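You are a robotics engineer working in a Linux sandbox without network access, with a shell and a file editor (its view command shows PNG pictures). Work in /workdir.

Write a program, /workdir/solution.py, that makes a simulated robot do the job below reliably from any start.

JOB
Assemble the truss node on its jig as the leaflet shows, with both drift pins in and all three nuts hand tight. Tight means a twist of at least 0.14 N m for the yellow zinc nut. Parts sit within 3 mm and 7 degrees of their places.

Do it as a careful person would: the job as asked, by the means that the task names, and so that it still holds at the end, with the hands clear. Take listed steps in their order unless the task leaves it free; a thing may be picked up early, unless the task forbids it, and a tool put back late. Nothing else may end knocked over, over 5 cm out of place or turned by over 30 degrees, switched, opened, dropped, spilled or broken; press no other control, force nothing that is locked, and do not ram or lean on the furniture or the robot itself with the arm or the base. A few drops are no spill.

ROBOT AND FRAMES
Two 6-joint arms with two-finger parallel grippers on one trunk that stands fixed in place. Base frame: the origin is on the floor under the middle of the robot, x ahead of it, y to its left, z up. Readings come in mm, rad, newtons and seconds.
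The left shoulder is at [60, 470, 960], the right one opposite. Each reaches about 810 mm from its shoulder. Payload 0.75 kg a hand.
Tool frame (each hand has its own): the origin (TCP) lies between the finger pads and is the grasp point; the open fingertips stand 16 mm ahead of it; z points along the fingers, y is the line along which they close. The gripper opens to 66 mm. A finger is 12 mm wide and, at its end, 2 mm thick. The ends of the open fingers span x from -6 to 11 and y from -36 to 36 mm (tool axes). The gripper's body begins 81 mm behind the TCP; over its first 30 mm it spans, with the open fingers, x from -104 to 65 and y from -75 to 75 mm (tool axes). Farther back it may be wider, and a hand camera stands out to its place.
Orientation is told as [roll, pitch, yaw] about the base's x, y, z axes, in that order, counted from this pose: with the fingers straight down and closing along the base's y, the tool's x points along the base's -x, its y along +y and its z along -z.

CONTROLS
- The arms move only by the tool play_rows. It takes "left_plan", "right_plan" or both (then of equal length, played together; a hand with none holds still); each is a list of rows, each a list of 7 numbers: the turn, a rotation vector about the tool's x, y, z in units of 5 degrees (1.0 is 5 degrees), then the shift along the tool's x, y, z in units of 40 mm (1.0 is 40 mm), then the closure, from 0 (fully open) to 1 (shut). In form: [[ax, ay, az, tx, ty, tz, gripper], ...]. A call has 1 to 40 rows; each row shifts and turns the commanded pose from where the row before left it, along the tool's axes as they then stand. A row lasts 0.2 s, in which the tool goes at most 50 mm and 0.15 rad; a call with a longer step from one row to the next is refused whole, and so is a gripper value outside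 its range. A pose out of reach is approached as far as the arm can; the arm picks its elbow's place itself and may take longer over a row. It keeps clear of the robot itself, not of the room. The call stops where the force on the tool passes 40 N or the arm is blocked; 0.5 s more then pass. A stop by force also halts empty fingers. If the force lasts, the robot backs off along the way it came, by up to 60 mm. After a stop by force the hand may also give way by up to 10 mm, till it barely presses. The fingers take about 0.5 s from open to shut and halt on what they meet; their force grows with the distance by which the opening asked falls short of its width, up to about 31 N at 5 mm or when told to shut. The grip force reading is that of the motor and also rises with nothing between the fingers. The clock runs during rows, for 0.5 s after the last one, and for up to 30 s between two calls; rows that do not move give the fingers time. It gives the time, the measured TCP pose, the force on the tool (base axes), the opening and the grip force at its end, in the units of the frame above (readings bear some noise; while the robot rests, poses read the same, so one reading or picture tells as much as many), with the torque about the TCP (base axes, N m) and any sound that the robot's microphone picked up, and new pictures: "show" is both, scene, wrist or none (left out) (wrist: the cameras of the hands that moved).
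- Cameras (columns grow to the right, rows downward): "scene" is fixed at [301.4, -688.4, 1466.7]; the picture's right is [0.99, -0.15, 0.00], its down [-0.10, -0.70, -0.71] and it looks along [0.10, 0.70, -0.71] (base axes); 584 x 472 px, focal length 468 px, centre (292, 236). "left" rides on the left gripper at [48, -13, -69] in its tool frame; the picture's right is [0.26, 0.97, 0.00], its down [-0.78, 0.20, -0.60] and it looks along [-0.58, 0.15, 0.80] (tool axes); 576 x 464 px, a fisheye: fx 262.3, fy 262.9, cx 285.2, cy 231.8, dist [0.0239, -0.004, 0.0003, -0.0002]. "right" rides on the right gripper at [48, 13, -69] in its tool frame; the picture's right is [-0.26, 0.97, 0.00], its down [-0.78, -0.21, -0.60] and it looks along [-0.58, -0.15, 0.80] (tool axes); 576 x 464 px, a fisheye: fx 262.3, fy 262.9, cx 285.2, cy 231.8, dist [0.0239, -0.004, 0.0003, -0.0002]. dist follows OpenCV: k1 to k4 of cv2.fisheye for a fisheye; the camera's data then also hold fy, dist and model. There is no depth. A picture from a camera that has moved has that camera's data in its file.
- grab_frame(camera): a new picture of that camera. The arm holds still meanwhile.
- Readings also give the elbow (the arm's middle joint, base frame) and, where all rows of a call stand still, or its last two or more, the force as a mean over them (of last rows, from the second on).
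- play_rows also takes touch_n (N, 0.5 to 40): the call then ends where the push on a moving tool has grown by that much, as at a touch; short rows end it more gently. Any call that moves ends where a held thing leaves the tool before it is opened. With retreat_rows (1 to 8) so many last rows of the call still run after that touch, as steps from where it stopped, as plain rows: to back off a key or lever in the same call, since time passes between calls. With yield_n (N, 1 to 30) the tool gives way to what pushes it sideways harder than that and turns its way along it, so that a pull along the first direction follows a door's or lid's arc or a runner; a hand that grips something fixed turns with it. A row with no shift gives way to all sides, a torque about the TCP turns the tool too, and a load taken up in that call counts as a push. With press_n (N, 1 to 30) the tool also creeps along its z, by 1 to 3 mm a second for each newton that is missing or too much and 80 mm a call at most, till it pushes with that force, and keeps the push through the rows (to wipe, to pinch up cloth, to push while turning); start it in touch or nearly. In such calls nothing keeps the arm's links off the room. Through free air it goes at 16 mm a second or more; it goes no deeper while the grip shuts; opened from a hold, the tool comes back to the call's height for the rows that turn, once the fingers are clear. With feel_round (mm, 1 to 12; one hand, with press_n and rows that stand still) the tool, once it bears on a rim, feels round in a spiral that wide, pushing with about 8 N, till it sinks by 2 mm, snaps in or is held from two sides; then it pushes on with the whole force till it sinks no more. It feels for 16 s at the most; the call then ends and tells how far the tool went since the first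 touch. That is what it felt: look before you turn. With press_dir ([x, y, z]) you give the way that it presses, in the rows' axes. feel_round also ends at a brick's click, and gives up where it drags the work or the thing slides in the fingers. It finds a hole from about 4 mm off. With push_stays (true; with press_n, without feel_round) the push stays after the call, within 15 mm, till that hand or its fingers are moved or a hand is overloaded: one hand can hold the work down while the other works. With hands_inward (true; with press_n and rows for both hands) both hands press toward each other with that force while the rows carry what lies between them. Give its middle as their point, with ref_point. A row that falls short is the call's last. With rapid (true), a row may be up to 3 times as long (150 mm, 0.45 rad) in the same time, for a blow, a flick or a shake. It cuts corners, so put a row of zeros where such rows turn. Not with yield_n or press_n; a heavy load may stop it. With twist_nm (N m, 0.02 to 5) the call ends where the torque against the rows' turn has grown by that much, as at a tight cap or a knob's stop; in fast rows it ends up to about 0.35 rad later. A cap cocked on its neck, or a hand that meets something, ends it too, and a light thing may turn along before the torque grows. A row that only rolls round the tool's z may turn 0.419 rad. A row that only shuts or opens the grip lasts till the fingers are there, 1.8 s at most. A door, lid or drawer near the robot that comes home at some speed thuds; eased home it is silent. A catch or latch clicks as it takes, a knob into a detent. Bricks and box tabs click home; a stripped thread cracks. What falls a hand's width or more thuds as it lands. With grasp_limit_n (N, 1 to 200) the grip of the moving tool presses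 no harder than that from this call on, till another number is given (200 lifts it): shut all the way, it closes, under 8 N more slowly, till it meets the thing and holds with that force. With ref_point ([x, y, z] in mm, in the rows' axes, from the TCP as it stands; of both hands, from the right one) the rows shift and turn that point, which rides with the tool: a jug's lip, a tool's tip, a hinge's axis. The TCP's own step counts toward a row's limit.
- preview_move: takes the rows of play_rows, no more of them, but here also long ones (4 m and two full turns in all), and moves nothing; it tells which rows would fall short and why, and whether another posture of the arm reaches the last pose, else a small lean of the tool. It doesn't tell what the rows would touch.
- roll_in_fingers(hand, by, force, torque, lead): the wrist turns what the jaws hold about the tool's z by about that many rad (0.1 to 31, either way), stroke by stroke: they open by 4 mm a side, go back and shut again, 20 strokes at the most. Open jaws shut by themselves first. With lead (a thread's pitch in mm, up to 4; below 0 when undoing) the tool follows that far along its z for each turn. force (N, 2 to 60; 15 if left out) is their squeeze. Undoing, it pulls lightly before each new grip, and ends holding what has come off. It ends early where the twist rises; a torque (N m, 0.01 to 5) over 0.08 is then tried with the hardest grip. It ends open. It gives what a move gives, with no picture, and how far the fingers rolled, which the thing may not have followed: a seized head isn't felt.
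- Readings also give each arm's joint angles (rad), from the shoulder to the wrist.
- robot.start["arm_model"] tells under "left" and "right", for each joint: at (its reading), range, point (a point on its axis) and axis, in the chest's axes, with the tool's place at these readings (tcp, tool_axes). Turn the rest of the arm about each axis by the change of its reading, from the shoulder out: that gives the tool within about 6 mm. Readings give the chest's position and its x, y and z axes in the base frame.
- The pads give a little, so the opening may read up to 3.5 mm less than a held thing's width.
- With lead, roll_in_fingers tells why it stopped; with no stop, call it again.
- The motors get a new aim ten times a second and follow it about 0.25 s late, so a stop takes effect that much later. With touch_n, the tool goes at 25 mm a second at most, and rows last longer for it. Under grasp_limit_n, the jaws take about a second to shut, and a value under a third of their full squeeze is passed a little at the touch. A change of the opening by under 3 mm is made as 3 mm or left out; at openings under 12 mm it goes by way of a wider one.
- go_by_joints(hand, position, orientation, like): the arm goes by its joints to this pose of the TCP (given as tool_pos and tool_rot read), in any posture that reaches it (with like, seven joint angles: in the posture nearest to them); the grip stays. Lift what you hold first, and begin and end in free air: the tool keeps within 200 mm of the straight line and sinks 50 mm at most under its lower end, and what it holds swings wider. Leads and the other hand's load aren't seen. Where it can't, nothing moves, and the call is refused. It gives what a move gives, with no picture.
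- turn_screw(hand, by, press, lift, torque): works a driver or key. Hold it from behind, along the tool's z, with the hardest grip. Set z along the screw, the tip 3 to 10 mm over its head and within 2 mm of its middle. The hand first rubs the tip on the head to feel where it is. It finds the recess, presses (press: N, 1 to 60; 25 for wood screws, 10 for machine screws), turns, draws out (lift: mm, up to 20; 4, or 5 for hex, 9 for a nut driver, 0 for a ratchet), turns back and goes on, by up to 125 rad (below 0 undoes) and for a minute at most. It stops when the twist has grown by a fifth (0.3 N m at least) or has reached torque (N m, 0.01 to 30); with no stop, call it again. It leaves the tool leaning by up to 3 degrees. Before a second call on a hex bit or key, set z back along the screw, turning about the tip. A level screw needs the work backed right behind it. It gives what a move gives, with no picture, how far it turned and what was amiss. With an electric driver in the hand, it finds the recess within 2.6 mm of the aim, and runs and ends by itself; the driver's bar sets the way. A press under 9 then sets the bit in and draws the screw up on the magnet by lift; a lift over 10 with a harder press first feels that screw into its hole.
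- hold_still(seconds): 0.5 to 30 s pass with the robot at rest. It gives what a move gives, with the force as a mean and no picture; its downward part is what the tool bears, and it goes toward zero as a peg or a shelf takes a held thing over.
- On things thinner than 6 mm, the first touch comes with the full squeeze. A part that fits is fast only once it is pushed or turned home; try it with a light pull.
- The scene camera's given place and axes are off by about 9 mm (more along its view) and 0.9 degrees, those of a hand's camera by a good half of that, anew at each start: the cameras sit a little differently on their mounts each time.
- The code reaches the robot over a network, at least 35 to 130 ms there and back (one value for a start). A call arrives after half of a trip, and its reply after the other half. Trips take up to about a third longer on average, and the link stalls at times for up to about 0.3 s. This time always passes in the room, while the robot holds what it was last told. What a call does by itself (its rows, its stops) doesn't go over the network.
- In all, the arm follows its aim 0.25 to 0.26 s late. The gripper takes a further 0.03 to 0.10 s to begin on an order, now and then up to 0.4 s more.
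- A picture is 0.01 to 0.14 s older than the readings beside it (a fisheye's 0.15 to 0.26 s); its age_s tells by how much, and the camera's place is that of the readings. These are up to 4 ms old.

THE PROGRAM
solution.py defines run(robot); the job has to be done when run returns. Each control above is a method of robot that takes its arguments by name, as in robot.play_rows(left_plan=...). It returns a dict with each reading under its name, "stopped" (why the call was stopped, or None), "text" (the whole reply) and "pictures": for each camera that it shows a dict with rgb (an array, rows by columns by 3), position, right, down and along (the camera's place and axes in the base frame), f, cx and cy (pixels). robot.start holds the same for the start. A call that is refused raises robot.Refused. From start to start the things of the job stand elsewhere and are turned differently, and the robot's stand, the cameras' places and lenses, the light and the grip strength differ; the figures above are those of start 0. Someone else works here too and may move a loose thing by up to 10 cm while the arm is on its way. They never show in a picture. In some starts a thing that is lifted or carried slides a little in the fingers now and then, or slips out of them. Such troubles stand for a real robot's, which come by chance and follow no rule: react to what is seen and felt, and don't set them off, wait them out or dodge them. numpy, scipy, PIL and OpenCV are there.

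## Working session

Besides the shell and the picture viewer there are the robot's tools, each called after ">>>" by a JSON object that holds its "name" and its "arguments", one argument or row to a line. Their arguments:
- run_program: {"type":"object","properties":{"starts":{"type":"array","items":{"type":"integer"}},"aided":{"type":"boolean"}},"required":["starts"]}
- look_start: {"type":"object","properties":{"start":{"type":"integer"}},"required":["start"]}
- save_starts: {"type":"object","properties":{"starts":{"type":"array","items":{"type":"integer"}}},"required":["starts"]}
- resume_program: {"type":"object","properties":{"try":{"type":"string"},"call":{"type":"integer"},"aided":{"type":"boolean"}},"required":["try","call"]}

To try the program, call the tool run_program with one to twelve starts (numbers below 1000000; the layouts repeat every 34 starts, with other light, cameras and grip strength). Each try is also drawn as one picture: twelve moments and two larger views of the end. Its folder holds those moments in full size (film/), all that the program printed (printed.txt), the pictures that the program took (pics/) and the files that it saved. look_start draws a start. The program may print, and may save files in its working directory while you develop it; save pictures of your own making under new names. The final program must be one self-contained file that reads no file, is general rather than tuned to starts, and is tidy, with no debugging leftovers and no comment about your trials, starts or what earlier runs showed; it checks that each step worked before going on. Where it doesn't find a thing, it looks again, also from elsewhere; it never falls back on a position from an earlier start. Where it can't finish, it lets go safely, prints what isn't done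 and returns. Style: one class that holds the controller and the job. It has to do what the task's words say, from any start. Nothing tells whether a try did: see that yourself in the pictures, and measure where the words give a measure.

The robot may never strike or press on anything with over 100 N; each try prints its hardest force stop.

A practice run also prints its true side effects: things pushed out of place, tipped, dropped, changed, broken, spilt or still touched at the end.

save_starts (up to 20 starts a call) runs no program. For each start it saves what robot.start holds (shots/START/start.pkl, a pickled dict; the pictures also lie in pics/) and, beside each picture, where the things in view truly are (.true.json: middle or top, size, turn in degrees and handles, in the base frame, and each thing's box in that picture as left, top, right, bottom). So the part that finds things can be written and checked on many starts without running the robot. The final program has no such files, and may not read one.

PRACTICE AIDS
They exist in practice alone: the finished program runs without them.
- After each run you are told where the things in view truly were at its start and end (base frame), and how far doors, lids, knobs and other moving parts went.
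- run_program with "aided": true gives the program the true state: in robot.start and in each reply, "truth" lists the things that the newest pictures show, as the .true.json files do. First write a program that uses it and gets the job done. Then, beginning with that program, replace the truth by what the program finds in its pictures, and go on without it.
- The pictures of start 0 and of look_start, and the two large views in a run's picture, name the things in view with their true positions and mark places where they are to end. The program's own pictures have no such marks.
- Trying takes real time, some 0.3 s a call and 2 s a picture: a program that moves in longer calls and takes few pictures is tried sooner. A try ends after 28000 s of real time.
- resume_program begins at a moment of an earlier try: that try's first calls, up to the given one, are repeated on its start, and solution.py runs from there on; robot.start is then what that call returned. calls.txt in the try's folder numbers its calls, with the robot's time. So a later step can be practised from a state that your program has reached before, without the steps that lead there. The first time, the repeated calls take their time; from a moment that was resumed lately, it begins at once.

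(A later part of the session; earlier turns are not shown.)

```bash
cd /workdir && sed -n 800,1180p solution.py
```

```text
# The wooden stands hardly show on the wooden table; they are placed by the parts on their seats.
HOLDER = Record(shape=join(block(-110.5, 114.5, -85, 85, 0, 10), block(54, 114.5, -85, 85, 10, 40),
                           block(-3, 3, -80, 80, 10, 18)),
                seats=[(WASHER, (0, y, 19.5)) for y in (-58, 0, 58)] + [(PIN, (85, y, 52.5)) for y in (-40, 40)])
REST = Record(shape=join(block(-125, 125, -100, 100, 0, 8), block(-122, 41, 40, 50, 8, 21),
                         block(-122, 41, -50, -40, 8, 21), block(53, 122, -45, -35, 8, 21)),
              seats=[(LONG_BRACE, (-85, 0, 25)), (SHORT_BRACE, (0, 0, 25))])


def make_steps():
    """The leaflet's steps: each part's place on the jig, the stud or socket it meets, and how far down it slides.

    frames: poses in which it may be brought there, at these costs; a brace that leans a little drops flat.
    turn: how far it is turned to catch the thread. shows: whether it stands out from what it lies on.
    """
    def step(name, kind, line, along, height, axis, entry):
        frame, rolls = line @ shift(along, 0, height), np.array([0, -4, 4, -8, 8] if 'brace' in name else [0])
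        return Record(name=name, kind=kind, frame=frame, axis=axis @ shift(z=55), entry=entry, misses=0, tries=0,
                      frames=frame @ (kind.variants if kind is NUT else rot_x(rolls * DEGREE)),
                      costs=np.abs(rolls)[:, None] * 0.45, turn=40 * DEGREE * (kind is NUT),
                      shows=name != 'left washer')

    steps = [step('tube strut', TUBE, TUBE_LINE, 135, 40, STUDS[0], 22.5),
             step('long brace', LONG_BRACE, LEFT_LINE, 160, 40, STUDS[1], 22.5),
             step('short brace', SHORT_BRACE, RIGHT_LINE, 145, 40, STUDS[2], 22.5)]
    steps += [step(side + ' drift pin', PIN, socket, 0, 54.5, socket, 32)
              for side, socket in zip(('left', 'right'), SOCKETS)]
    for kind, height, entry in ((WASHER, 45.5, 14.5), (NUT, 52, 11.5)):
        steps += [step(f'{side} {kind.name}', kind, stud, 0, height, stud, entry)
                  for side, stud in zip(('middle', 'left', 'right'), STUDS)]
    return steps


def make_spots(kind):
    """Where a part may be put down, on the chord or on the table before it: poses on the jig and their costs."""
    stances, headings, rows = [rot_y(np.pi / 2 * (kind is PIN))], turns(16), [(0, CHORD_TOP, 0)]
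    if kind is TUBE:
        stances, headings = rot_x(np.array([0, -35, 35]) * DEGREE), np.array([-105, -90, -75, 75, 90, 105]) * DEGREE
        rows = [(-78, 0, 0)]
    elif kind is WASHER or kind is NUT:
        headings, rows = turns(12)[:2], rows + [(-68, 0, 0.5)]
    spots = [(shift(x, y, z + kind.half[1 if kind is PIN else 2]) @ rot_z(yaw) @ stance,
              cost + np.sin(yaw) ** 2 * (kind is PIN) + abs(stance[2, 1]))
             for x, z, cost in rows for y in np.arange(-150, 151, 20) for yaw in headings for stance in stances]
    return np.array([frame for frame, _ in spots]), np.array([cost for _, cost in spots])


# ---------------------------------------------------------------- the job

class TrussJob:
    """Both arms, what is known of the bench, and the steps of the leaflet."""

    SURVEY = [(320, 110, 960, -20), (490, 110, 960, -30), (570, 370, 960, 0), (380, 390, 960, 0)]
    PARKING = (330, 450, 950, 0)
    HOVER = 45.0  # how far above its grip the hand looks at a part
    GAP = 5.0  # between a part and each finger, before the grip
    ASIDE = [(0, 0), (0, 0), (1.2, 0), (-1.2, 0), (0, 1.2), (0, -1.2)]  # where the tries at a stud or socket aim
    TRIES = 25  # moves and searches for one step
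    TIGHT = 0.2  # N m: the 0.14 that is asked for, and a margin for the wrist's friction

    def __init__(self, robot):
        self.robot, self.random = robot, np.random.default_rng(0)
        self.arms = [self.make_arm('left', 1, 0), self.make_arm('right', -1, 12)]
        self.steps, self.leaflet, self.furniture, self.parts, self.lost = make_steps(), None, [], [], None
        self.drags, self.blanks = [], []
        self.clear_calibration()
        self.take_readings(robot.start)

    # ------------------------------------------------------------ moving

    @staticmethod
    def make_arm(name, side, first):
        return Record(name=name, side=side, shoulder=np.array([60.0, 470 * side, 960]),
                      slot=slice(first, first + 6), camera_slot=slice(first + 6, first + 12),
                      aim=None, drift=np.zeros(6), stickiness=np.ones(6),
                      opening=WIDEST, held=None, load=0.0, parked=True, mishaps=[])

    def take_readings(self, reply):
        for arm in self.arms:
            arm.joints, arm.width = read_joints(arm, reply), reply[arm.name + '_width']
            arm.twist = -forward(arm, arm.joints)[:3, 2] @ reply[arm.name + '_ft_torque']

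    def tool(self, arm):
        return forward(arm, arm.joints + arm.offsets)

    def solve(self, arm, tools):
        """The joint readings at which the tool truly has these poses."""
        return backward(arm, tools) - arm.offsets

    def lead(self, arm, joints):
        """How far the aims must lead these joint angles, friction aside."""
        return arm.drift + sag(arm, joints)

    def play(self, arm, aims, opening, **stops):
        """Sends the motors through these aims, one to a row if the step allows; gives why they stopped, or None."""
        way = [arm.aim]
        for aim in aims:
            step = to_twist(inverse(forward(arm, way[-1])) @ forward(arm, aim))
            lift = np.interp(shoulder_load(arm, aim, arm.load), (12, 13.5, SHOULDER_LIMIT), (0.11, 0.035, 0.012))
            count = max(length(step[:3]) / 46, length(step[3:]) / 0.14, (way[-1] - aim)[1] / lift)
            way += list(np.linspace(way[-1], aim, 2 + int(count))[1:])
        for first in range(0, len(way) - 1, 40):
            batch = np.array(way[first:first + 41])
            tools = forward(arm, batch)
            steps = to_twist(inverse(tools[:-1]) @ tools[1:])
            rows = np.c_[steps[:, 3:] / (5 * DEGREE), steps[:, :3] / 40, np.full(len(steps), 1 - opening / WIDEST)]
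            reply = self.robot.play_rows(**{arm.name + '_plan': rows.tolist()}, **stops)
            self.take_readings(reply)
            arm.aim, arm.opening = batch[-1], opening
            if reply['stopped'] or 'out of reach' in reply['text']:
                self.set_aim(arm, arm.joints + sag(arm, arm.joints))
                return reply['stopped'] or 'short of its aim'
        return None

    def jump(self, arm, aim):
        """Sends the motors straight to an aim near by, more exactly than rows do; gives why they stopped, or None."""
        tool = forward(arm, aim)
        angles = Rotation.from_matrix((tool @ DOWN)[:3, :3]).as_euler('xyz')
        try:
            reply = self.robot.go_by_joints(hand=arm.name, position=place_of(tool).tolist(),
                                            orientation=angles.tolist(), like=np.insert(aim, 2, 0).tolist())
        except self.robot.Refused:
            reply = {**self.robot.hold_still(seconds=0.5), 'stopped': 'kept from its aim'}
        self.take_readings(reply)
        arm.aim = arm.joints if reply['stopped'] else aim
        return reply['stopped']

    def set_aim(self, arm, aim):
        """Rows only add to the commanded pose, so small errors gather in it; this clears them."""
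        self.jump(arm, aim)
        arm.drift = np.zeros(6)

    def follow(self, arm, way, pace=28.0, opening=None, free=True, direct=False, **stops):
        """Goes through these joint angles at so many mm a row, with the aims leading by sag and friction.

        A free move teaches the leads, and a stop in it is a mishap; any other move gives why it stopped, or None.
        """
        way = np.vstack([arm.joints, np.clip(way, JOINTS_LOW - 0.08, JOINTS_HIGH + 0.02)])
        tools = forward(arm, way)
        steps = to_twist(inverse(tools[:-1]) @ tools[1:])
        angles = np.maximum(length(steps[:, 3:]), np.abs(np.diff(way, axis=0)).max(1))
        legs = np.maximum(length(steps[:, :3]) / pace, angles / min(0.125, pace / 100))
        along = np.r_[0, np.cumsum(legs + 1e-6)]
        speeds = np.r_[0.3, 0.7, np.ones(int(along[-1])), 0.6, 0.25][-2 - int(2 * along[-1]):]
        joints = np.array([np.interp(np.cumsum(speeds) / speeds.sum() * along[-1], along, column)
                           for column in way.T]).T
        lean_in = np.clip((arm.aim - arm.joints - self.lead(arm, arm.joints)) / friction(arm, arm.joints), -1, 1)
        aims, turning, run = [], arm.joints, np.zeros(6)
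        for row, lead, band in zip(joints, self.lead(arm, joints), friction(arm, joints)):
            moves = (np.abs(row - turning) > 0.001) | ((row - turning) * run > 0)
            run = np.where(moves, np.where((row - turning) * run > 0, run, 0) + row - turning, run)
            lean_in, turning = np.where(moves, np.sign(run), lean_in), np.where(moves, row, turning)
            aims.append(turning + lead + band * lean_in)
        opening = arm.opening if opening is None else opening
        stop = self.jump(arm, aims[-1]) if direct else self.play(arm, aims + aims[-1:], opening, **stops)
        self.loosen(arm, 0.0003 + 0.002 * min(np.abs(way[-1] - way[0]).sum(), 1) if self.jig else 0)
        if free and stop:
            raise RuntimeError(f'the {arm.name} arm was {stop}')
        if free:
            lag, band = arm.aim - arm.joints - self.lead(arm, arm.joints), friction(arm, arm.joints)
            sliding = np.abs(run) > 0.004
            error = np.clip(lag - np.where(sliding, band * lean_in, np.clip(lag, -band, band)), -0.02, 0.02)
            arm.drift = arm.drift + 0.5 * error
            arm.stickiness += 0.2 * sliding * lean_in * error / np.maximum(band, 0.01)
            arm.stickiness = np.clip(arm.stickiness, 0.6, 1.5)
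        return stop

    def go(self, arm, tool, pace=15.0, **options):
        """Takes the tool straight to this pose; elbow and wrist make up for a shoulder too burdened to lift."""
        start, shares = self.tool(arm), np.linspace(0, 1, 7)[1:, None]
        way = self.solve(arm, start @ from_twist(shares * to_twist(inverse(start) @ tool)))
        if shoulder_load(arm, arm.joints, arm.load) > SHOULDER_LIMIT - 0.3:
            slopes = tool_jacobian(arm, arm.joints + arm.offsets) * np.repeat([1, 80], 3)[:, None]
            instead = np.insert(np.linalg.lstsq(np.delete(slopes, 1, 1), -slopes[:, 1], rcond=None)[0], 1, 1)
            way += np.outer(np.maximum(arm.joints[1] - way[:, 1], 0), instead)
        self.follow(arm, way, pace, **options)

    def miss(self, arm, tool, point):
        """How far this point would be from its place, if it rode with the tool to where the tool now is."""
        return carry(self.tool(arm) @ inverse(tool), [point])[0] - point

    def settle(self, arm, tool, point, within):
        """Comes down to a pose, and again, while the point is further off than so many mm along x, y and z.

        The joints stick and jump in small steps, so each try takes a run-up.
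        """
        for again in range(5):
            miss = self.miss(arm, tool, point)
            if length(miss / within) < 1:
                break
            if miss[2] < 6:
                self.go(arm, shift(z=10) @ tool, 8, free=False)
            if not again:
                arm.aim, arm.drift = arm.aim - arm.drift, np.zeros(6)
            self.go(arm, tool, 6, direct=True)

    def travel(self, arm, tool, opening=None):
        """Goes to a pose over everything on the table, no higher than it must."""
        for other in self.arms:
            if other is not arm and not other.parked:
                self.park(other)
        if shoulder_load(arm, arm.joints, arm.load) > SHOULDER_LIMIT:
            self.draw_in(arm)
        self.set_aim(arm, arm.aim - arm.drift)
        ends, hulls = np.array([self.tool(arm), tool]), self.obstacles() if self.jig else []
        points = hand_points(max(arm.opening, arm.width, opening or 0))
        if arm.held:
            points = np.vstack([points, carry(arm.held.frame, arm.held.kind.points)])
        for rise in (0, 20, 45, 75, 110, 150):
            raised = shift(z=np.maximum(ends[:, 2, 3].min() + rise - ends[:, 2, 3], 0)) @ ends
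            way = np.linspace(*self.solve(arm, raised), 30)
            swept = carry(forward(arm, way + arm.offsets), points)
            room = np.minimum(nearness(swept, hulls, 25), swept[..., 2] - TABLE).min(1)
            if (room > np.minimum(np.linspace(10, 80, 30), np.linspace(80, 10, 30)).clip(0, 20)).all():
                break
        arm.parked = False
        self.follow(arm, [*way, self.solve(arm, tool)], 28 if arm.held else 35, opening)

    def lift(self, arm, height):
        self.go(arm, shift(z=height) @ self.tool(arm), 12)

    def draw_in(self, arm):
        """Relieves the shoulder: the elbow lifts the load, the wrist folds it inward, and then the arm comes back."""
        raised = np.r_[arm.joints[:2], max(arm.joints[2] - 0.4, JOINTS_LOW[2] + 0.05), arm.joints[3:]]
        tool, outward = forward(arm, raised), rot_z(-arm.side * raised[0])
        along = (inverse(outward) @ tool)[:3, 2]
        wrist = shift(*place_of(tool) - HAND * tool[:3, 2]) @ outward
        folded = backward(arm, wrist @ rot_y(np.arctan2(along[0], -along[2]) + 0.25) @ inverse(wrist) @ tool)
        self.follow(arm, [raised, np.r_[raised[:3], folded[3:]]], 20)
        self.follow(arm, arm.joints + (0, -0.3, 0.5, 0, -0.4, 0), 20)

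    @staticmethod
    def stand(arm, x, y, z, yaw):
        """An upright pose of the tool, given for the left arm and mirrored for the right."""
        return shift(x, y * arm.side, z) @ rot_z(yaw * arm.side * DEGREE) @ DOWN

    def park(self, arm):
        self.travel(arm, self.stand(arm, *self.PARKING))
        arm.parked = True

    def set_fingers(self, arm, opening):
        self.play(arm, [arm.aim] * 2, opening)

    def set_load(self, arm, load):
        self.loosen(arm, 0.015 * abs(load - arm.load))
        arm.load = load

    # ------------------------------------------------------------ calibrating

    def clear_calibration(self):
        """The covariance, doubt, covers each arm's joint offsets and camera mount, and then the jig's pose."""
        self.jig = None
        self.doubt = block_diag(*[np.eye(6) * (2 * DEGREE) ** 2, spread(5, 0.6)] * 2,
                                spread((15, 15, 0.3), (0.03, 0.03, 3)))
        for arm in self.arms:
            arm.offsets, arm.camera, arm.gains = np.zeros(6), None, np.ones(3, np.float32)

    def loosen(self, arm, angle):
        """Allows for the joints' offsets changing with posture and load."""
        self.doubt[arm.slot, arm.slot] += np.eye(6) * angle ** 2

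    def snap(self, arm):
        view = make_view(self.robot.grab_frame(camera=arm.name)['pictures'][arm.name], arm.gains)
        if arm.camera is None:
            arm.camera = inverse(self.tool(arm)) @ view.frame
        view.arm, view.joints, view.width = arm, arm.joints, arm.width
        return self.place_view(view)

    def place_view(self, view):
        """Puts the view where the latest calibration has it."""
        arm = view.arm
        view.frame = forward(arm, view.joints + arm.offsets) @ arm.camera
        view.fingers = moved_hulls(fingers(view.width).hulls, inverse(arm.camera))
        return view

    def obstacles(self, *ignored):
        """The hulls of the jig, the stands, the leaflet and the parts that lie somewhere, in the base frame."""
        bodies = [self.jig] + self.furniture + [part for part in self.parts if not part.arm]
        return [hull for body in bodies if not any(body is other for other in ignored)
                for hull in moved_hulls(body.kind.shape.hulls, body.frame)]

    def blockers(self, view, *bodies):
        """What may hide these bodies in this view, in the camera's frame."""
        hulls, held = view.fingers + moved_hulls(self.obstacles(*bodies), inverse(view.frame)), view.arm.held
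        if held and held is not bodies[0]:
            hulls += moved_hulls(held.kind.shape.hulls, inverse(view.arm.camera) @ held.frame)
        return hulls

    def match(self, view, kind, guess, doubt, blockers):
        """Fits a shape near a guess in the camera's frame; if that goes badly, its paint is searched for first."""
        fit = track(view, kind.shape, guess, doubt, blockers)
        if fit.share < 0.65:
            start, _ = climb(evidence, [view], kind, view.frame @ guess, doubt, self.random)
            other = track(view, kind.shape, guess, doubt, blockers, start=inverse(view.frame) @ start)
            fit = other if other.count > fit.count else fit
        return fit

    def calibrate(self, view, kind, guess, slope, blockers, least):
        """Learns offsets, mounts and the jig's pose from a fit of the fingers or the jig, if enough edges match."""
        back = adjoint(inverse(guess))
        slope[:, view.arm.camera_slot] = -back
        expected = slope @ self.doubt @ slope.T + back @ spread(0.15, 0.07) @ back.T
        fit = self.match(view, kind, guess, expected, blockers)
        if fit.share < 0.4 or fit.count < least:
            return False
        change, self.doubt = absorb(self.doubt, slope, expected, guess, fit)
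        for arm in self.arms:
            arm.offsets = arm.offsets + change[arm.slot]
            arm.camera = arm.camera @ from_twist(change[arm.camera_slot])
        if self.jig:
            nudge = from_twist(to_twist(self.jig.frame @ from_twist(change[-6:]) @ inverse(self.jig.frame)))
            for body in [self.jig] + self.furniture + [part for part in self.parts if not part.arm]:
                body.frame = nudge @ body.frame
        self.place_view(view)
        return True

    def calibrate_on_fingers(self, view):
        hand = Record(shape=fingers(view.width), probe=finger_probe(view.width))
        bare = Record(**{**vars(view), 'fingers': [], 'open': None})
        return self.calibrate(bare, hand, inverse(view.arm.camera), np.zeros((6, len(self.doubt))), [], 90)

    def calibrate_on_jig(self, view, least):
        """A hand with a pin often sees little of the jig, so the braces on it then serve as well."""
        arm, guess = view.arm, inverse(self.place_view(view).frame) @ self.jig.frame
        pinning = arm.held and arm.held.kind is PIN
        braces = [part for part in self.parts if pinning and part.step and 'brace' in part.step]
        shape = join(JIG.shape, *(moved(part.kind.shape, inverse(self.jig.frame) @ part.frame) for part in braces))
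        slope = np.eye(len(self.doubt))[-6:]
        slope[:, arm.slot] = -adjoint(inverse(arm.camera @ guess)) @ tool_jacobian(arm, view.joints + arm.offsets)
        blockers = self.blockers(view, self.jig, *braces)
        return self.calibrate(view, Record(shape=shape, probe=JIG.probe), guess, slope, blockers, least)

    def find_upright(self, kind, views, low, high):
        """The best pose on the table, within these bounds of x, y and yaw, and its evidence."""
        x, y, yaw = self.random.uniform(low, high, (3000, 3)).T
        poses, doubt = shift(x, y, TABLE) @ rot_z(yaw), spread((15, 20, 0.01), (0.01, 0.01, 4))
        starts = poses[np.argsort(-evidence(views, kind, poses))[:8]]
        fits = [climb(evidence, views, kind, start, doubt, self.random) for start in starts]
        return max(fits, key=lambda pair: pair[1])

    def find_jig(self, views):
        """Finds the cameras' mounts from the fingers, then the jig, and from that the joints' offsets."""
        for view in views:
            self.calibrate_on_fingers(view)
        frame, score = self.find_upright(JIG, [self.place_view(view) for view in views], (250, -250, -0.4),
                                         (500, 250, 0.4))
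        if score < 1:
            return False
        self.jig = Record(kind=JIG, frame=frame)
        views = sorted(views, key=lambda view: -evidence([view], JIG, frame[None])[0])
        for arm in self.arms:
            self.balance(arm, [view for view in views if view.arm is arm])
        missed = [view for view in views if not self.calibrate_on_jig(view, 200)]
        missed = [view for view in missed if not self.calibrate_on_jig(view, 60)]
        return all(sum(view.arm is arm for view in views) > sum(view.arm is arm for view in missed)
                   for arm in self.arms)

    def balance(self, arm, views):
        """Sets the camera's colour gains so that the jig's two paints look as they should."""
        logs = []
        for paint in (BLUE, RED):
            points = carry(self.jig.frame, JIG.probe.points[(JIG.probe.paint == paint) & (JIG.probe.weight > 0)])
            colours = np.vstack([colours_at(view, points, paint) for view in views])
            if len(colours) < 10:
                return
            logs.append(np.median(np.log(colours + 4), 0))
        gains = np.exp(JIG_COLOUR - np.mean(logs, 0)).astype(np.float32)
        arm.gains = arm.gains * gains
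        for view in views:
            view.rgb, view.paints = view.rgb * gains, None

    # ------------------------------------------------------------ finding the parts

    def see(self, view, part, noise=0.15):
        """Fits a part to a view whose own place is good to so many mm, and takes the result if it is sound."""
        guess = inverse(view.arm.camera if part.arm else view.frame) @ part.frame
        back = adjoint(inverse(guess))
        expected = part.doubt + back @ spread(noise, noise / 5) @ back.T
        fit = self.match(view, part.kind, guess, expected, self.blockers(view, part.source or part))
        if fit.share > 0.35 and fit.count > 8:
            change, part.doubt = absorb(part.doubt, np.eye(6), expected, guess, fit)
```

```bash
cd /workdir && sed -n 1180,1560p solution.py
```

```text
            change, part.doubt = absorb(part.doubt, np.eye(6), expected, guess, fit)
            part.frame = part.frame @ from_twist(change)
        return fit

    def examine(self, kind, frame, views, mm, noise, source=None):
        """The best fit to the views of a part that lies near this pose: flat or upright, unless it plainly leans."""
        weights = np.array([evidence([view], kind, frame[None])[0] for view in views])
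        views = [views[i] for i in np.argsort(-weights)[:3] if weights[i] > 0.25 * weights.max()] or views[:1]
        starts, flats = [(start, 1.0) for start in frame @ kind.variants], levelled(frame) @ kind.variants
        if kind is TUBE:
            clear, doubt = self.without_alike(views, kind, source), spread((3 * mm, 1.5 * mm, 1.5 * mm), (12, 5, 5))
            starts = [climb(overlap, clear, kind, start, doubt, self.random, 9, 64) for start, _ in starts]
            starts = [(start, 1.0) for start, _ in sorted(starts, key=lambda pair: -pair[1])[:3]]
        elif kind is not PIN or lean(frame) < 25 * DEGREE:
            starts += [(flat, 1.5 if lean(frame) < 20 * DEGREE else 1.1) for flat in flats]
        if kind is not TUBE and lean(frame) > 45 * DEGREE:
            starts += [(tipped(frame, turn), 1.0) for turn in (-0.4, 0, 0.4)]
        if kind is PIN and lean(frame) > 10 * DEGREE:
            starts += [(frame @ shift(z=along), 0.9) for along in (-24, -12, 12, 24)]
        if kind is WASHER or kind is NUT:
            starts += [(mirrored(flat, place_of(views[0].frame)), 0.8) for flat in flats]
        trials = []
        for start, bonus in starts:
            tilt = 0.3 if bonus > 1 else 10
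            trial = Record(kind=kind, frame=start, doubt=spread(mm, (tilt, tilt, 10)), arm=None, source=source,
                           step=None, fast=False)
            fits = [self.see(view, trial, noise) for view in views]
            trial.count = sum(fit.count for fit in fits)
            trial.share = trial.count / max(sum(fit.seen for fit in fits), 12)
            if kind is TUBE:
                bonus -= 0.7 * paint_share(views, carry(trial.frame, ring(circle(3, 8, (*kind.holes, 0)), 2)), RED)
            trials.append((trial.count * trial.share ** 2 * bonus, trial))
        return max(trials, key=lambda pair: pair[0])[1]

    def without_alike(self, views, kind, *ignored):
        """Copies of the views in which known things of this kind's paint don't count."""
        alike = [hull for hull in self.obstacles(*ignored)
                 if hull.paint == kind.paint or (hull.paint, kind.paint) == (YELLOW, ZINC)]
        return [without(view, alike) for view in views]

    def candidates(self, kind, views):
        """Poses where the views show the paint and outline of this kind, the likeliest first."""
        obstacles, views, poses, doubts, found = self.obstacles(), self.without_alike(views, kind), [], [], []
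        for stance, low, high in kind.stances:
            count, rise = (20 if kind.half.max() < 20 else 100), np.abs(stance[2, :3]) @ kind.half / 2
            spots = np.vstack([painted_spots(view, kind.paint, TABLE + low, TABLE + high + rise, kind.area, count,
                                             self.random) for view in views])
            spots = spots[(np.abs(spots[:, :2] - (500, 0)) < (370, 700)).all(1) & (distance(spots, obstacles) > -3)]
            spots[:, 2] = np.minimum(spots[:, 2], TABLE + high)
            if kind is NUT:
                spots = spots[self.gaps(spots - (0, 0, 2 * rise), self.leaflet) < 8]
            poses += list(shift(*spots.T) @ rot_z(self.random.uniform(0, 2 * np.pi, len(spots))) @ stance)
            doubts += [spread(np.minimum(2 + kind.half / 8, (high - low) / 2), 2 if high - low < 5 else 8)] * len(spots)
        poses = np.reshape(poses, (-1, 4, 4))
        shown = np.array([~hidden(place_of(view.frame), place_of(poses), obstacles, -3) for view in views])
        scores = (shown * [evidence([view], kind, poses) for view in views]).sum(0)
        while len(found) < 3 * kind.count + 2 and scores.max(initial=0) > 0.15:
            best = scores.argmax()
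            clear = list(compress(views, shown[:, best]))
            found.append(climb(evidence, clear, kind, poses[best], doubts[best], self.random, 8, 100))
            near = distance(carry(inverse(found[-1][0]), place_of(poses)), kind.shape.hulls) < 8
            near |= length(place_of(poses) - place_of(poses[best])) < 12
            scores[near & (np.abs(lean(poses) - lean(poses[best])) < 1)] = 0
        return sorted(found, key=lambda pair: -pair[1])

    def gaps(self, points, *ignored):
        """How far each point is from the table and from all that stands on it."""
        return np.minimum(distance(points, self.obstacles(*ignored)), points[..., 2] - TABLE)

    def is_free(self, kind, frame):
        """Whether a part could be at this pose: not within another thing, and not one that is known already."""
        inside = self.gaps(carry(frame, kind.probe.points[kind.probe.weight > 0])) < -4
        others = [length(place_of(part.frame) - place_of(frame)) for part in self.parts
                  if part.kind is kind and not part.arm]
        return inside.mean() < (0.55 if kind is PIN and lean(frame) < 0.3 else 0.25) and min(others, default=99) > 15

    def likelihood(self, part):
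        """How likely a part is to lie as it seems to: best on a seat, hardly in the air or at a place left empty."""
        trust = 0.4 ** sum(kind is part.kind and length(at - place_of(part.frame)) < 15 for kind, at in self.blanks)
        seats = [carry(body.frame, [seat])[0] for body in self.furniture
                 for kind, seat in body.kind.seats if kind is part.kind]
        if part.kind is PIN:
            seats += list(place_of(self.jig.frame @ SOCKETS @ shift(z=55)))
        if any(length(seat - place_of(part.frame)) < 12 for seat in seats):
            return 4 * trust
        afloat = self.gaps(carry(part.frame, part.kind.points), self.leaflet).min()
        usual = lean(part.frame) > 0.5 if part.kind is PIN and len(seats) > 2 else lean(part.frame) < 0.2
        resting = ramp(afloat, 13, 4) if part.kind is NUT else ramp(afloat, 60, 18)
        return trust * resting * (1 if usual else 0.4 if part.kind is PIN else 0.7)

    def missing(self, kind):
        return kind.count - sum(part.kind is kind for part in self.parts)

    def find_parts(self, views, kinds):
        """Adds the missing parts of these kinds that the views show."""
        for kind in filter(self.missing, kinds):
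            found = []
            for frame, score in self.candidates(kind, views):
                if score > 0.4:
                    part = self.examine(kind, frame, views, 4, 1.0)
                    part.score = part.count * part.share * score * self.likelihood(part)
                    found.append(part)
            for part in sorted(found, key=lambda part: -part.score):
                if self.missing(kind) and part.share > 0.3 and part.score > 0 and self.is_free(kind, part.frame):
                    self.parts.append(part)
            self.find_stands()

    def find_stands(self):
        """Places each stand so that as many loose parts as possible lie on its seats."""
        for stand in (HOLDER, REST):
            pairs = [(np.array(seat), place_of(part.frame)) for kind, seat in stand.seats
                     for part in self.parts if part.kind is kind and not part.arm]
            known = next((body for body in self.furniture if body.kind is stand), None)
            frames = [known.frame] if known else []
            for (seat_a, at_a), (seat_b, at_b) in combinations(pairs, 2):
                yaw = wrap(np.arctan2(*(at_b - at_a)[1::-1]) - np.arctan2(*(seat_b - seat_a)[1::-1]))
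                if abs(yaw) < 70 * DEGREE and length(seat_b - seat_a) > 1:
                    at, seat = (at_a + at_b)[:2] / 2, (seat_a + seat_b)[:2] / 2
                    frames.append(shift(*at, TABLE) @ rot_z(yaw) @ shift(*-seat))
            counts = [sum(length(carry(frame, [seat])[0] - at) < 7 for seat, at in pairs) for frame in frames]
            if max(counts, default=0) >= 2:
                self.furniture = [body for body in self.furniture if body is not known]
                self.furniture.append(Record(kind=stand, frame=frames[np.argmax(counts)]))

    def look(self, arm):
        view = self.snap(arm)
        self.calibrate_on_jig(view, 15)
        return view

    def look_round(self, arm, aside):
        views = []
        for x, y, z, yaw in self.SURVEY:
            self.travel(arm, shift(*aside) @ self.stand(arm, x, y, z, yaw), WIDEST)
            views.append(self.look(arm) if self.jig else self.snap(arm))
        return views

    def survey(self):
        for arm in self.arms:
            self.set_aim(arm, self.solve(arm, self.stand(arm, *self.PARKING)))
        views = [view for arm in self.arms for view in self.look_round(arm, self.random.uniform(-12, 12, 3))]
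        if not self.find_jig(views):
            self.clear_calibration()
            raise RuntimeError("the jig wasn't found")
        views = [self.place_view(view) for view in views]
        frame, score = self.find_upright(LEAFLET, views, (560, -300, -0.5), (850, 300, 0.5))
        if score > 1:
            self.leaflet = Record(kind=LEAFLET, frame=frame)
            self.furniture.append(self.leaflet)
        self.find_parts(views, KINDS)
        for arm in self.arms[::-1]:
            if any(map(self.missing, KINDS)):
                views += self.look_round(arm, (30, -50 * arm.side, -15))
                self.find_parts([self.place_view(view) for view in views], KINDS)

    def look_near(self, point):
        """Two views of a place from well above it, by the arm that reaches there best."""
        tilts, options = np.arange(0, 60, 10) * DEGREE, []
        for arm in self.arms:
            bearing = np.arctan2(*(point - arm.shoulder)[1::-1])
            tools = (shift(*point) @ rot_z(bearing) @ shift(y=np.array([[-50], [50]])) @ rot_y(-tilts) @ DOWN
                     @ shift(z=-190))
            costs = strain(self.solve(arm, tools)).sum(0) + 4 * tilts ** 2 + 0.5 * arm.parked
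            options.append((costs.min(), arm, tools[:, costs.argmin()]))
        cost, arm, tools = min(options, key=lambda option: option[0])
        views = []
        for tool in tools if np.isfinite(cost) else []:
            self.travel(arm, tool, WIDEST)
            views.append(self.look(arm))
        return views

    def forget(self, part):
        """Drops a part from what is known, keeping only where it last was."""
        self.parts = [other for other in self.parts if other is not part]
        self.lost = part.kind, place_of(self.tool(part.arm) @ part.frame if part.arm else part.frame)
        if part.arm:
            self.set_load(part.arm, 0)
            part.arm.held = None

    def write_off(self, part, mishap):
        """Reports that a part isn't to be had where it seemed to lie; later searches trust that place less."""
        self.blanks.append((part.kind, place_of(part.frame)))
        self.forget(part)
        raise RuntimeError(mishap)

    def search(self, kind, point=None):
        """Looks for a missing part: first near the point where it was lost, then all round."""
        count, self.lost = self.missing(kind), None
        views = self.look_near(np.r_[point[:2], TABLE + 20]) if point is not None else []
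        for arm in [None] + sorted(self.arms, key=lambda arm: arm.parked):
            views += self.look_round(arm, self.random.uniform(-25, 25, 3)) if arm else []
            if views:
                self.find_parts([self.place_view(view) for view in views], [kind])
            if self.missing(kind) < count:
                break

    def inspect(self, view, part, felt=False):
        """Measures a part in a close view of it; if it doesn't show, and hasn't been felt there, it is lost."""
        found = self.examine(part.kind, part.frame, [view], 4, 0.15, part)
        if found.share > 0.45 and found.count > 20:
            part.frame, part.doubt = found.frame, found.doubt
        elif not felt:
            self.write_off(part, f"the {part.kind.name} isn't where it was")

    def confirm(self, arm, part, doubt):
        """Looks whether a part is at the place where it was fitted, and else where it has got to."""
        view, trial = self.look(arm), Record(**{**vars(part), 'doubt': doubt, 'source': part})
        fit = self.see(view, trial)
        if fit.share > 0.7 or (fit.share > 0.45 and 1.4 * fit.count
                               > self.examine(part.kind, part.frame, [view], 4, 0.15, part).count):
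            part.frame = trial.frame
        else:
            self.inspect(view, part, felt=part.kind is NUT)

    # ------------------------------------------------------------ planning

    def reach_costs(self, arm, tools, mass):
        """The cost of the arm's posture, with this mass in the hand, at each pose of the tool and a little above it.

        Poses like those at which this step has gone wrong cost more, so that the next try is a different one.
        """
        out = np.full(tools.shape[:-2], np.inf)
        near = length(place_of(tools) - HAND * tools[..., :3, 2] - arm.shoulder) < 606
        tools = tools[near]
        joints = self.solve(arm, tools)
        room = stand_room(forward(arm, joints))
        costs = strain(joints) + 0.3 * np.minimum(strain(self.solve(arm, shift(z=30) @ tools)), 20)
        costs += np.where(room > 3, 3 * ramp(room, 25, 3) ** 2, np.inf)
        if mass > 0.1:
            costs += 4 * np.maximum(shoulder_load(arm, joints, mass) - SHOULDER_LIMIT + 0.8, 0) ** 2
        for tool in arm.mishaps:
            costs += (length(tools[:, :2, 3] - tool[:2, 3]) < 25) * ramp(unlikeness(tools, tool), 0.6, 0)
        out[near] = costs
        return out

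    def crowding(self, tools, widths, hulls):
        """The cost of what is near the hand as it comes down to each of these grips."""
        def room(points):
            return np.minimum(nearness(points, hulls, 6), points[..., 2] - TABLE).min(-1)

        wide = carry(tools, hand_points(widths + 2 * self.GAP))
        tips = carry(tools, hand_points(widths)[..., hand_points(0)[:, 2] > 10, :])
        touch = np.minimum(room(wide), room(tips))
        side = np.min([room(wide + (0, 0, rise)) for rise in (5, 14, 28)] + [room(tips + (0, 0, 5))], 0)
        costs = 0.5 * ramp(touch, 5, 0) + 3 * ramp(touch, 0, -1.5) + 4 * ramp(side, 4.5, -0.5) ** 2
        return np.where((touch > -1.5) & (side > -0.5), costs, np.inf)

    def holds(self, arm, kind, frames, grips, hulls=None, turn=0.0, near=None):
        """For each of the frames and each grip: the least cost among the part's twins, and that twin's pose.

        turn: the grip must serve as well with the part turned this far clockwise. near: a tool pose to keep near.
        """
        seats = kind.twins[:, None] @ grips.frames
        rises = np.einsum('fi,tgij->ftgj', frames[:, 2, :3], seats[..., :3, :3])
        frame, twin, grip = able = np.nonzero((rises[..., 2] < -0.3) & (np.abs(rises[..., 1]) < 0.6))
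        tools = frames[frame] @ seats[twin, grip]
        costs = self.reach_costs(arm, tools, kind.mass) + 2 * rises[able][:, 1] ** 2
        if turn:
            costs += self.reach_costs(arm, (frames @ rot_z(-turn))[frame] @ seats[twin, grip], kind.mass)
        if near is not None:
            costs += 2 * unlikeness(tools, near)
        if hulls is not None:
            within = np.isfinite(costs)
            costs[within] += self.crowding(tools[within], grips.widths[grip[within]], hulls)
        table = np.full(rises.shape[:3], np.inf)
        table[able] = costs
        return table.min(1), frames[:, None] @ kind.twins[table.argmin(1)]

    def grip_costs(self, kind, frames, hulls):
        """The cost of the best grip by either arm on a part at each of these poses."""
        costs = [self.holds(arm, kind, frames, kind.grips, hulls)[0] + kind.grips.costs for arm in self.arms]
        return np.min(costs, (0, 2))

    def free_spots(self, kind, hulls):
        """The spots where a part of this kind has room to be put down, and their costs."""
        spots, costs = make_spots(kind)
        points = carry(self.jig.frame @ spots, kind.points)
        free = nearness(points + (0, 0, 14), hulls, 13).min(1) > 12
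        free &= nearness(points, hulls[len(JIG.shape.hulls):], 20).min(1) > 19
        return self.jig.frame @ spots[free], costs[free]

    def plan(self, part, step, arms, near=None):
        """The cheapest next move of a part by one of these arms: to its step's place, or to a spot for a new grip.

        Without a step the part is only put aside. A held part that can go nowhere else goes back where it lay.
        """
        kind, hulls, grips = part.kind, self.obstacles(part), part.kind.grips
        if part.arm:
            # Fingertips that reach a little too deep only let the part go from that much higher.
            grips = make_grips([(inverse(part.frame) @ shift(z=-4), part.width, 0)])
        starts = [(np.zeros((1, 1)), part.frame[None, None]) if part.arm
                  else self.holds(arm, kind, part.frame[None], grips, hulls, near=near) for arm in arms]

        def best_move(frames, step, extra):
            moves = []
            for arm, (costs, sources) in zip(arms, starts):
                onward, targets = self.holds(arm, kind, frames, grips, hulls, step.turn if step else 0)
                total = costs + grips.costs + onward + extra
                target, best = np.unravel_index(total.argmin(), total.shape)
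                moves.append(Record(arm=arm, cost=total.min(), step=step, tool=sources[0, best] @ grips.frames[best],
                                    width=grips.widths[best], target=inverse(self.jig.frame) @ targets[target, best]))
            return min(moves, key=lambda move: move.cost)

        def cost_after(spots, hulls=None):
            return np.min([(self.holds(arm, kind, spots, kind.grips, hulls)[0] + costs).min(1)
                           for arm, costs in zip(self.arms, ends)], 0)

        best = best_move(self.jig.frame @ step.frames, step, step.costs) if step else Record(cost=np.inf)
        if best.cost < 3.5:
            return best
        spots, extras = self.free_spots(kind, hulls)
        extras += 2.5 if step else 2 * ramp(np.abs(spots[:, 1, 3]), 220, 60)
        ends = [kind.grips.costs] * 2
        if step:
            ends = [(self.holds(arm, kind, self.jig.frame @ step.frames, kind.grips, hulls, step.turn)[0]
                     + step.costs).min(0) + kind.grips.costs for arm in self.arms]
        bounds = np.min([(self.holds(arm, kind, spots, grips)[0] + costs + grips.costs).min(1)
                         for arm, (costs, _) in zip(arms, starts)], 0) + cost_after(spots) + extras
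        for index in np.argsort(bounds)[:40]:
            if bounds[index] + 0.3 < best.cost:
                move = best_move(spots[[index]], None, cost_after(spots[[index]], hulls)[0] + extras[index])
                best = move if move.cost < best.cost else best
        if part.arm and not np.isfinite(best.cost):
            return Record(arm=part.arm, cost=99, step=None, target=part.home)
        return best

    def pulls_at(self, part, point, hulls):
        """The ways to pull a part by this point: each shift, the pose in which it leaves the part, and its cost.

        A nut should stay clear of edges; one that leans or stands on its side falls flat if moved along its hole.
        """
        kind, lever, shares = part.kind, point - place_of(part.frame), np.linspace(0, 1, 5)[:, None]
        pulls = ring(np.vstack([circle(26, 16), circle(50, 16)]), 0)
        spins = np.cross(lever, pulls)[:, 2] / (lever @ lever + kind.half[0] ** 2 / 3)
        ways = pose(point + shares[..., None] * pulls, rot_z(shares * spins)[..., :3, :3]) @ shift(*-point) @ part.frame
        room, ends = nearness(carry(ways, kind.points) + (0, 0, 2), hulls, 2).min(-1), ways[-1]
        able = (room.min(0) > np.minimum(room[0], 1) - 1) & (place_of(inverse(self.jig.frame) @ ends)[:, 0] > -95)
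        costs = length(pulls) / 50 + self.random.uniform(0, 0.8, len(pulls))
        costs += sum(2 * (length(pulls - earlier) < 15) for earlier in self.drags)
        if kind is NUT:
            bottom = carry(part.frame, kind.points)[:, 2].min()
            costs += 8 * (self.gaps(ring(place_of(ends)[:, :2], bottom - 7), part) > -3)
            if lean(part.frame) > 0.3:
                costs += 4 * (np.abs(unit(pulls) @ unit(part.frame[:3, 2] * (1, 1, 0))) < 0.75)
                ends = shift(*place_of(ends)[:, :2].T, bottom + kind.half[2])
        return pulls[able], ends[able], costs[able] + np.minimum(self.grip_costs(kind, ends[able], hulls), 15)

    def plan_drag(self, part):
        """The best way to drag a part that is hard to grip to where it is easier, or None if that isn't worth while.

        The shut fingertips reach into a hole or press on the part's top; a leaning nut is pushed from behind its rim.
        """
        kind, hulls, best = part.kind, self.obstacles(part), None
        limit = self.grip_costs(kind, part.frame[None], hulls)[0] - 1 - len(self.drags)
        behind = 11 * (kind is NUT and 0.3 < lean(part.frame) < 1.2)
        for point in carry(part.frame, [(x, 0, 0) for x in kind.holes or [0]]) if limit > 5 else []:
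            pulls, ends, after = self.pulls_at(part, point, hulls)
            column = point + np.outer(np.arange(0, 45, 0.5), (0, 0, 1))
            top = column[distance(carry(inverse(part.frame), column), kind.shape.hulls) < 0][-1]
            tips = shift(*np.moveaxis(top + np.array([-behind * unit(pulls), pulls]), -1, 0))
            tools = tips[:, :, None, None] @ rot_z(turns(24))[:, None] @ PRESSER.frames
            for arm in self.arms:
                costs = self.reach_costs(arm, tools, 0)
                within = np.isfinite(costs)
                costs[within] += self.crowding(tools[within], -2 * self.GAP, hulls)
                total = costs.max(0) + PRESSER.costs + after[:, None, None]
                if total.min(initial=np.inf) < limit:
                    limit, (pull, yaw, tilt) = total.min(), np.unravel_index(total.argmin(), total.shape)
                    best = Record(arm=arm, tool=tools[0, pull, yaw, tilt], last=tools[1, pull, yaw, tilt],
                                  pull=pulls[pull], end=ends[pull])
        return best

    def plan_strokes(self, nut):
        """The arm and the grip that best turn a nut on its stud, the heading where a stroke begins, and its span."""
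        headings, hulls, options = turns(72), self.obstacles(nut), []
        tools = shift(*place_of(nut.frame)) @ rot_z(headings)[:, None] @ SPANNER.frames
        for arm in self.arms:
            costs = self.reach_costs(arm, tools, 0) + SPANNER.costs + 0.2 * arm.parked
            within = np.isfinite(costs)
            costs[within] += self.crowding(tools[within], SPANNER.widths[0] + 4, hulls)
            for flats in range(1, 6):
                worst = np.max([np.roll(costs, back, 0) for back in range(12 * flats + 3)], 0) + 3 / flats
```

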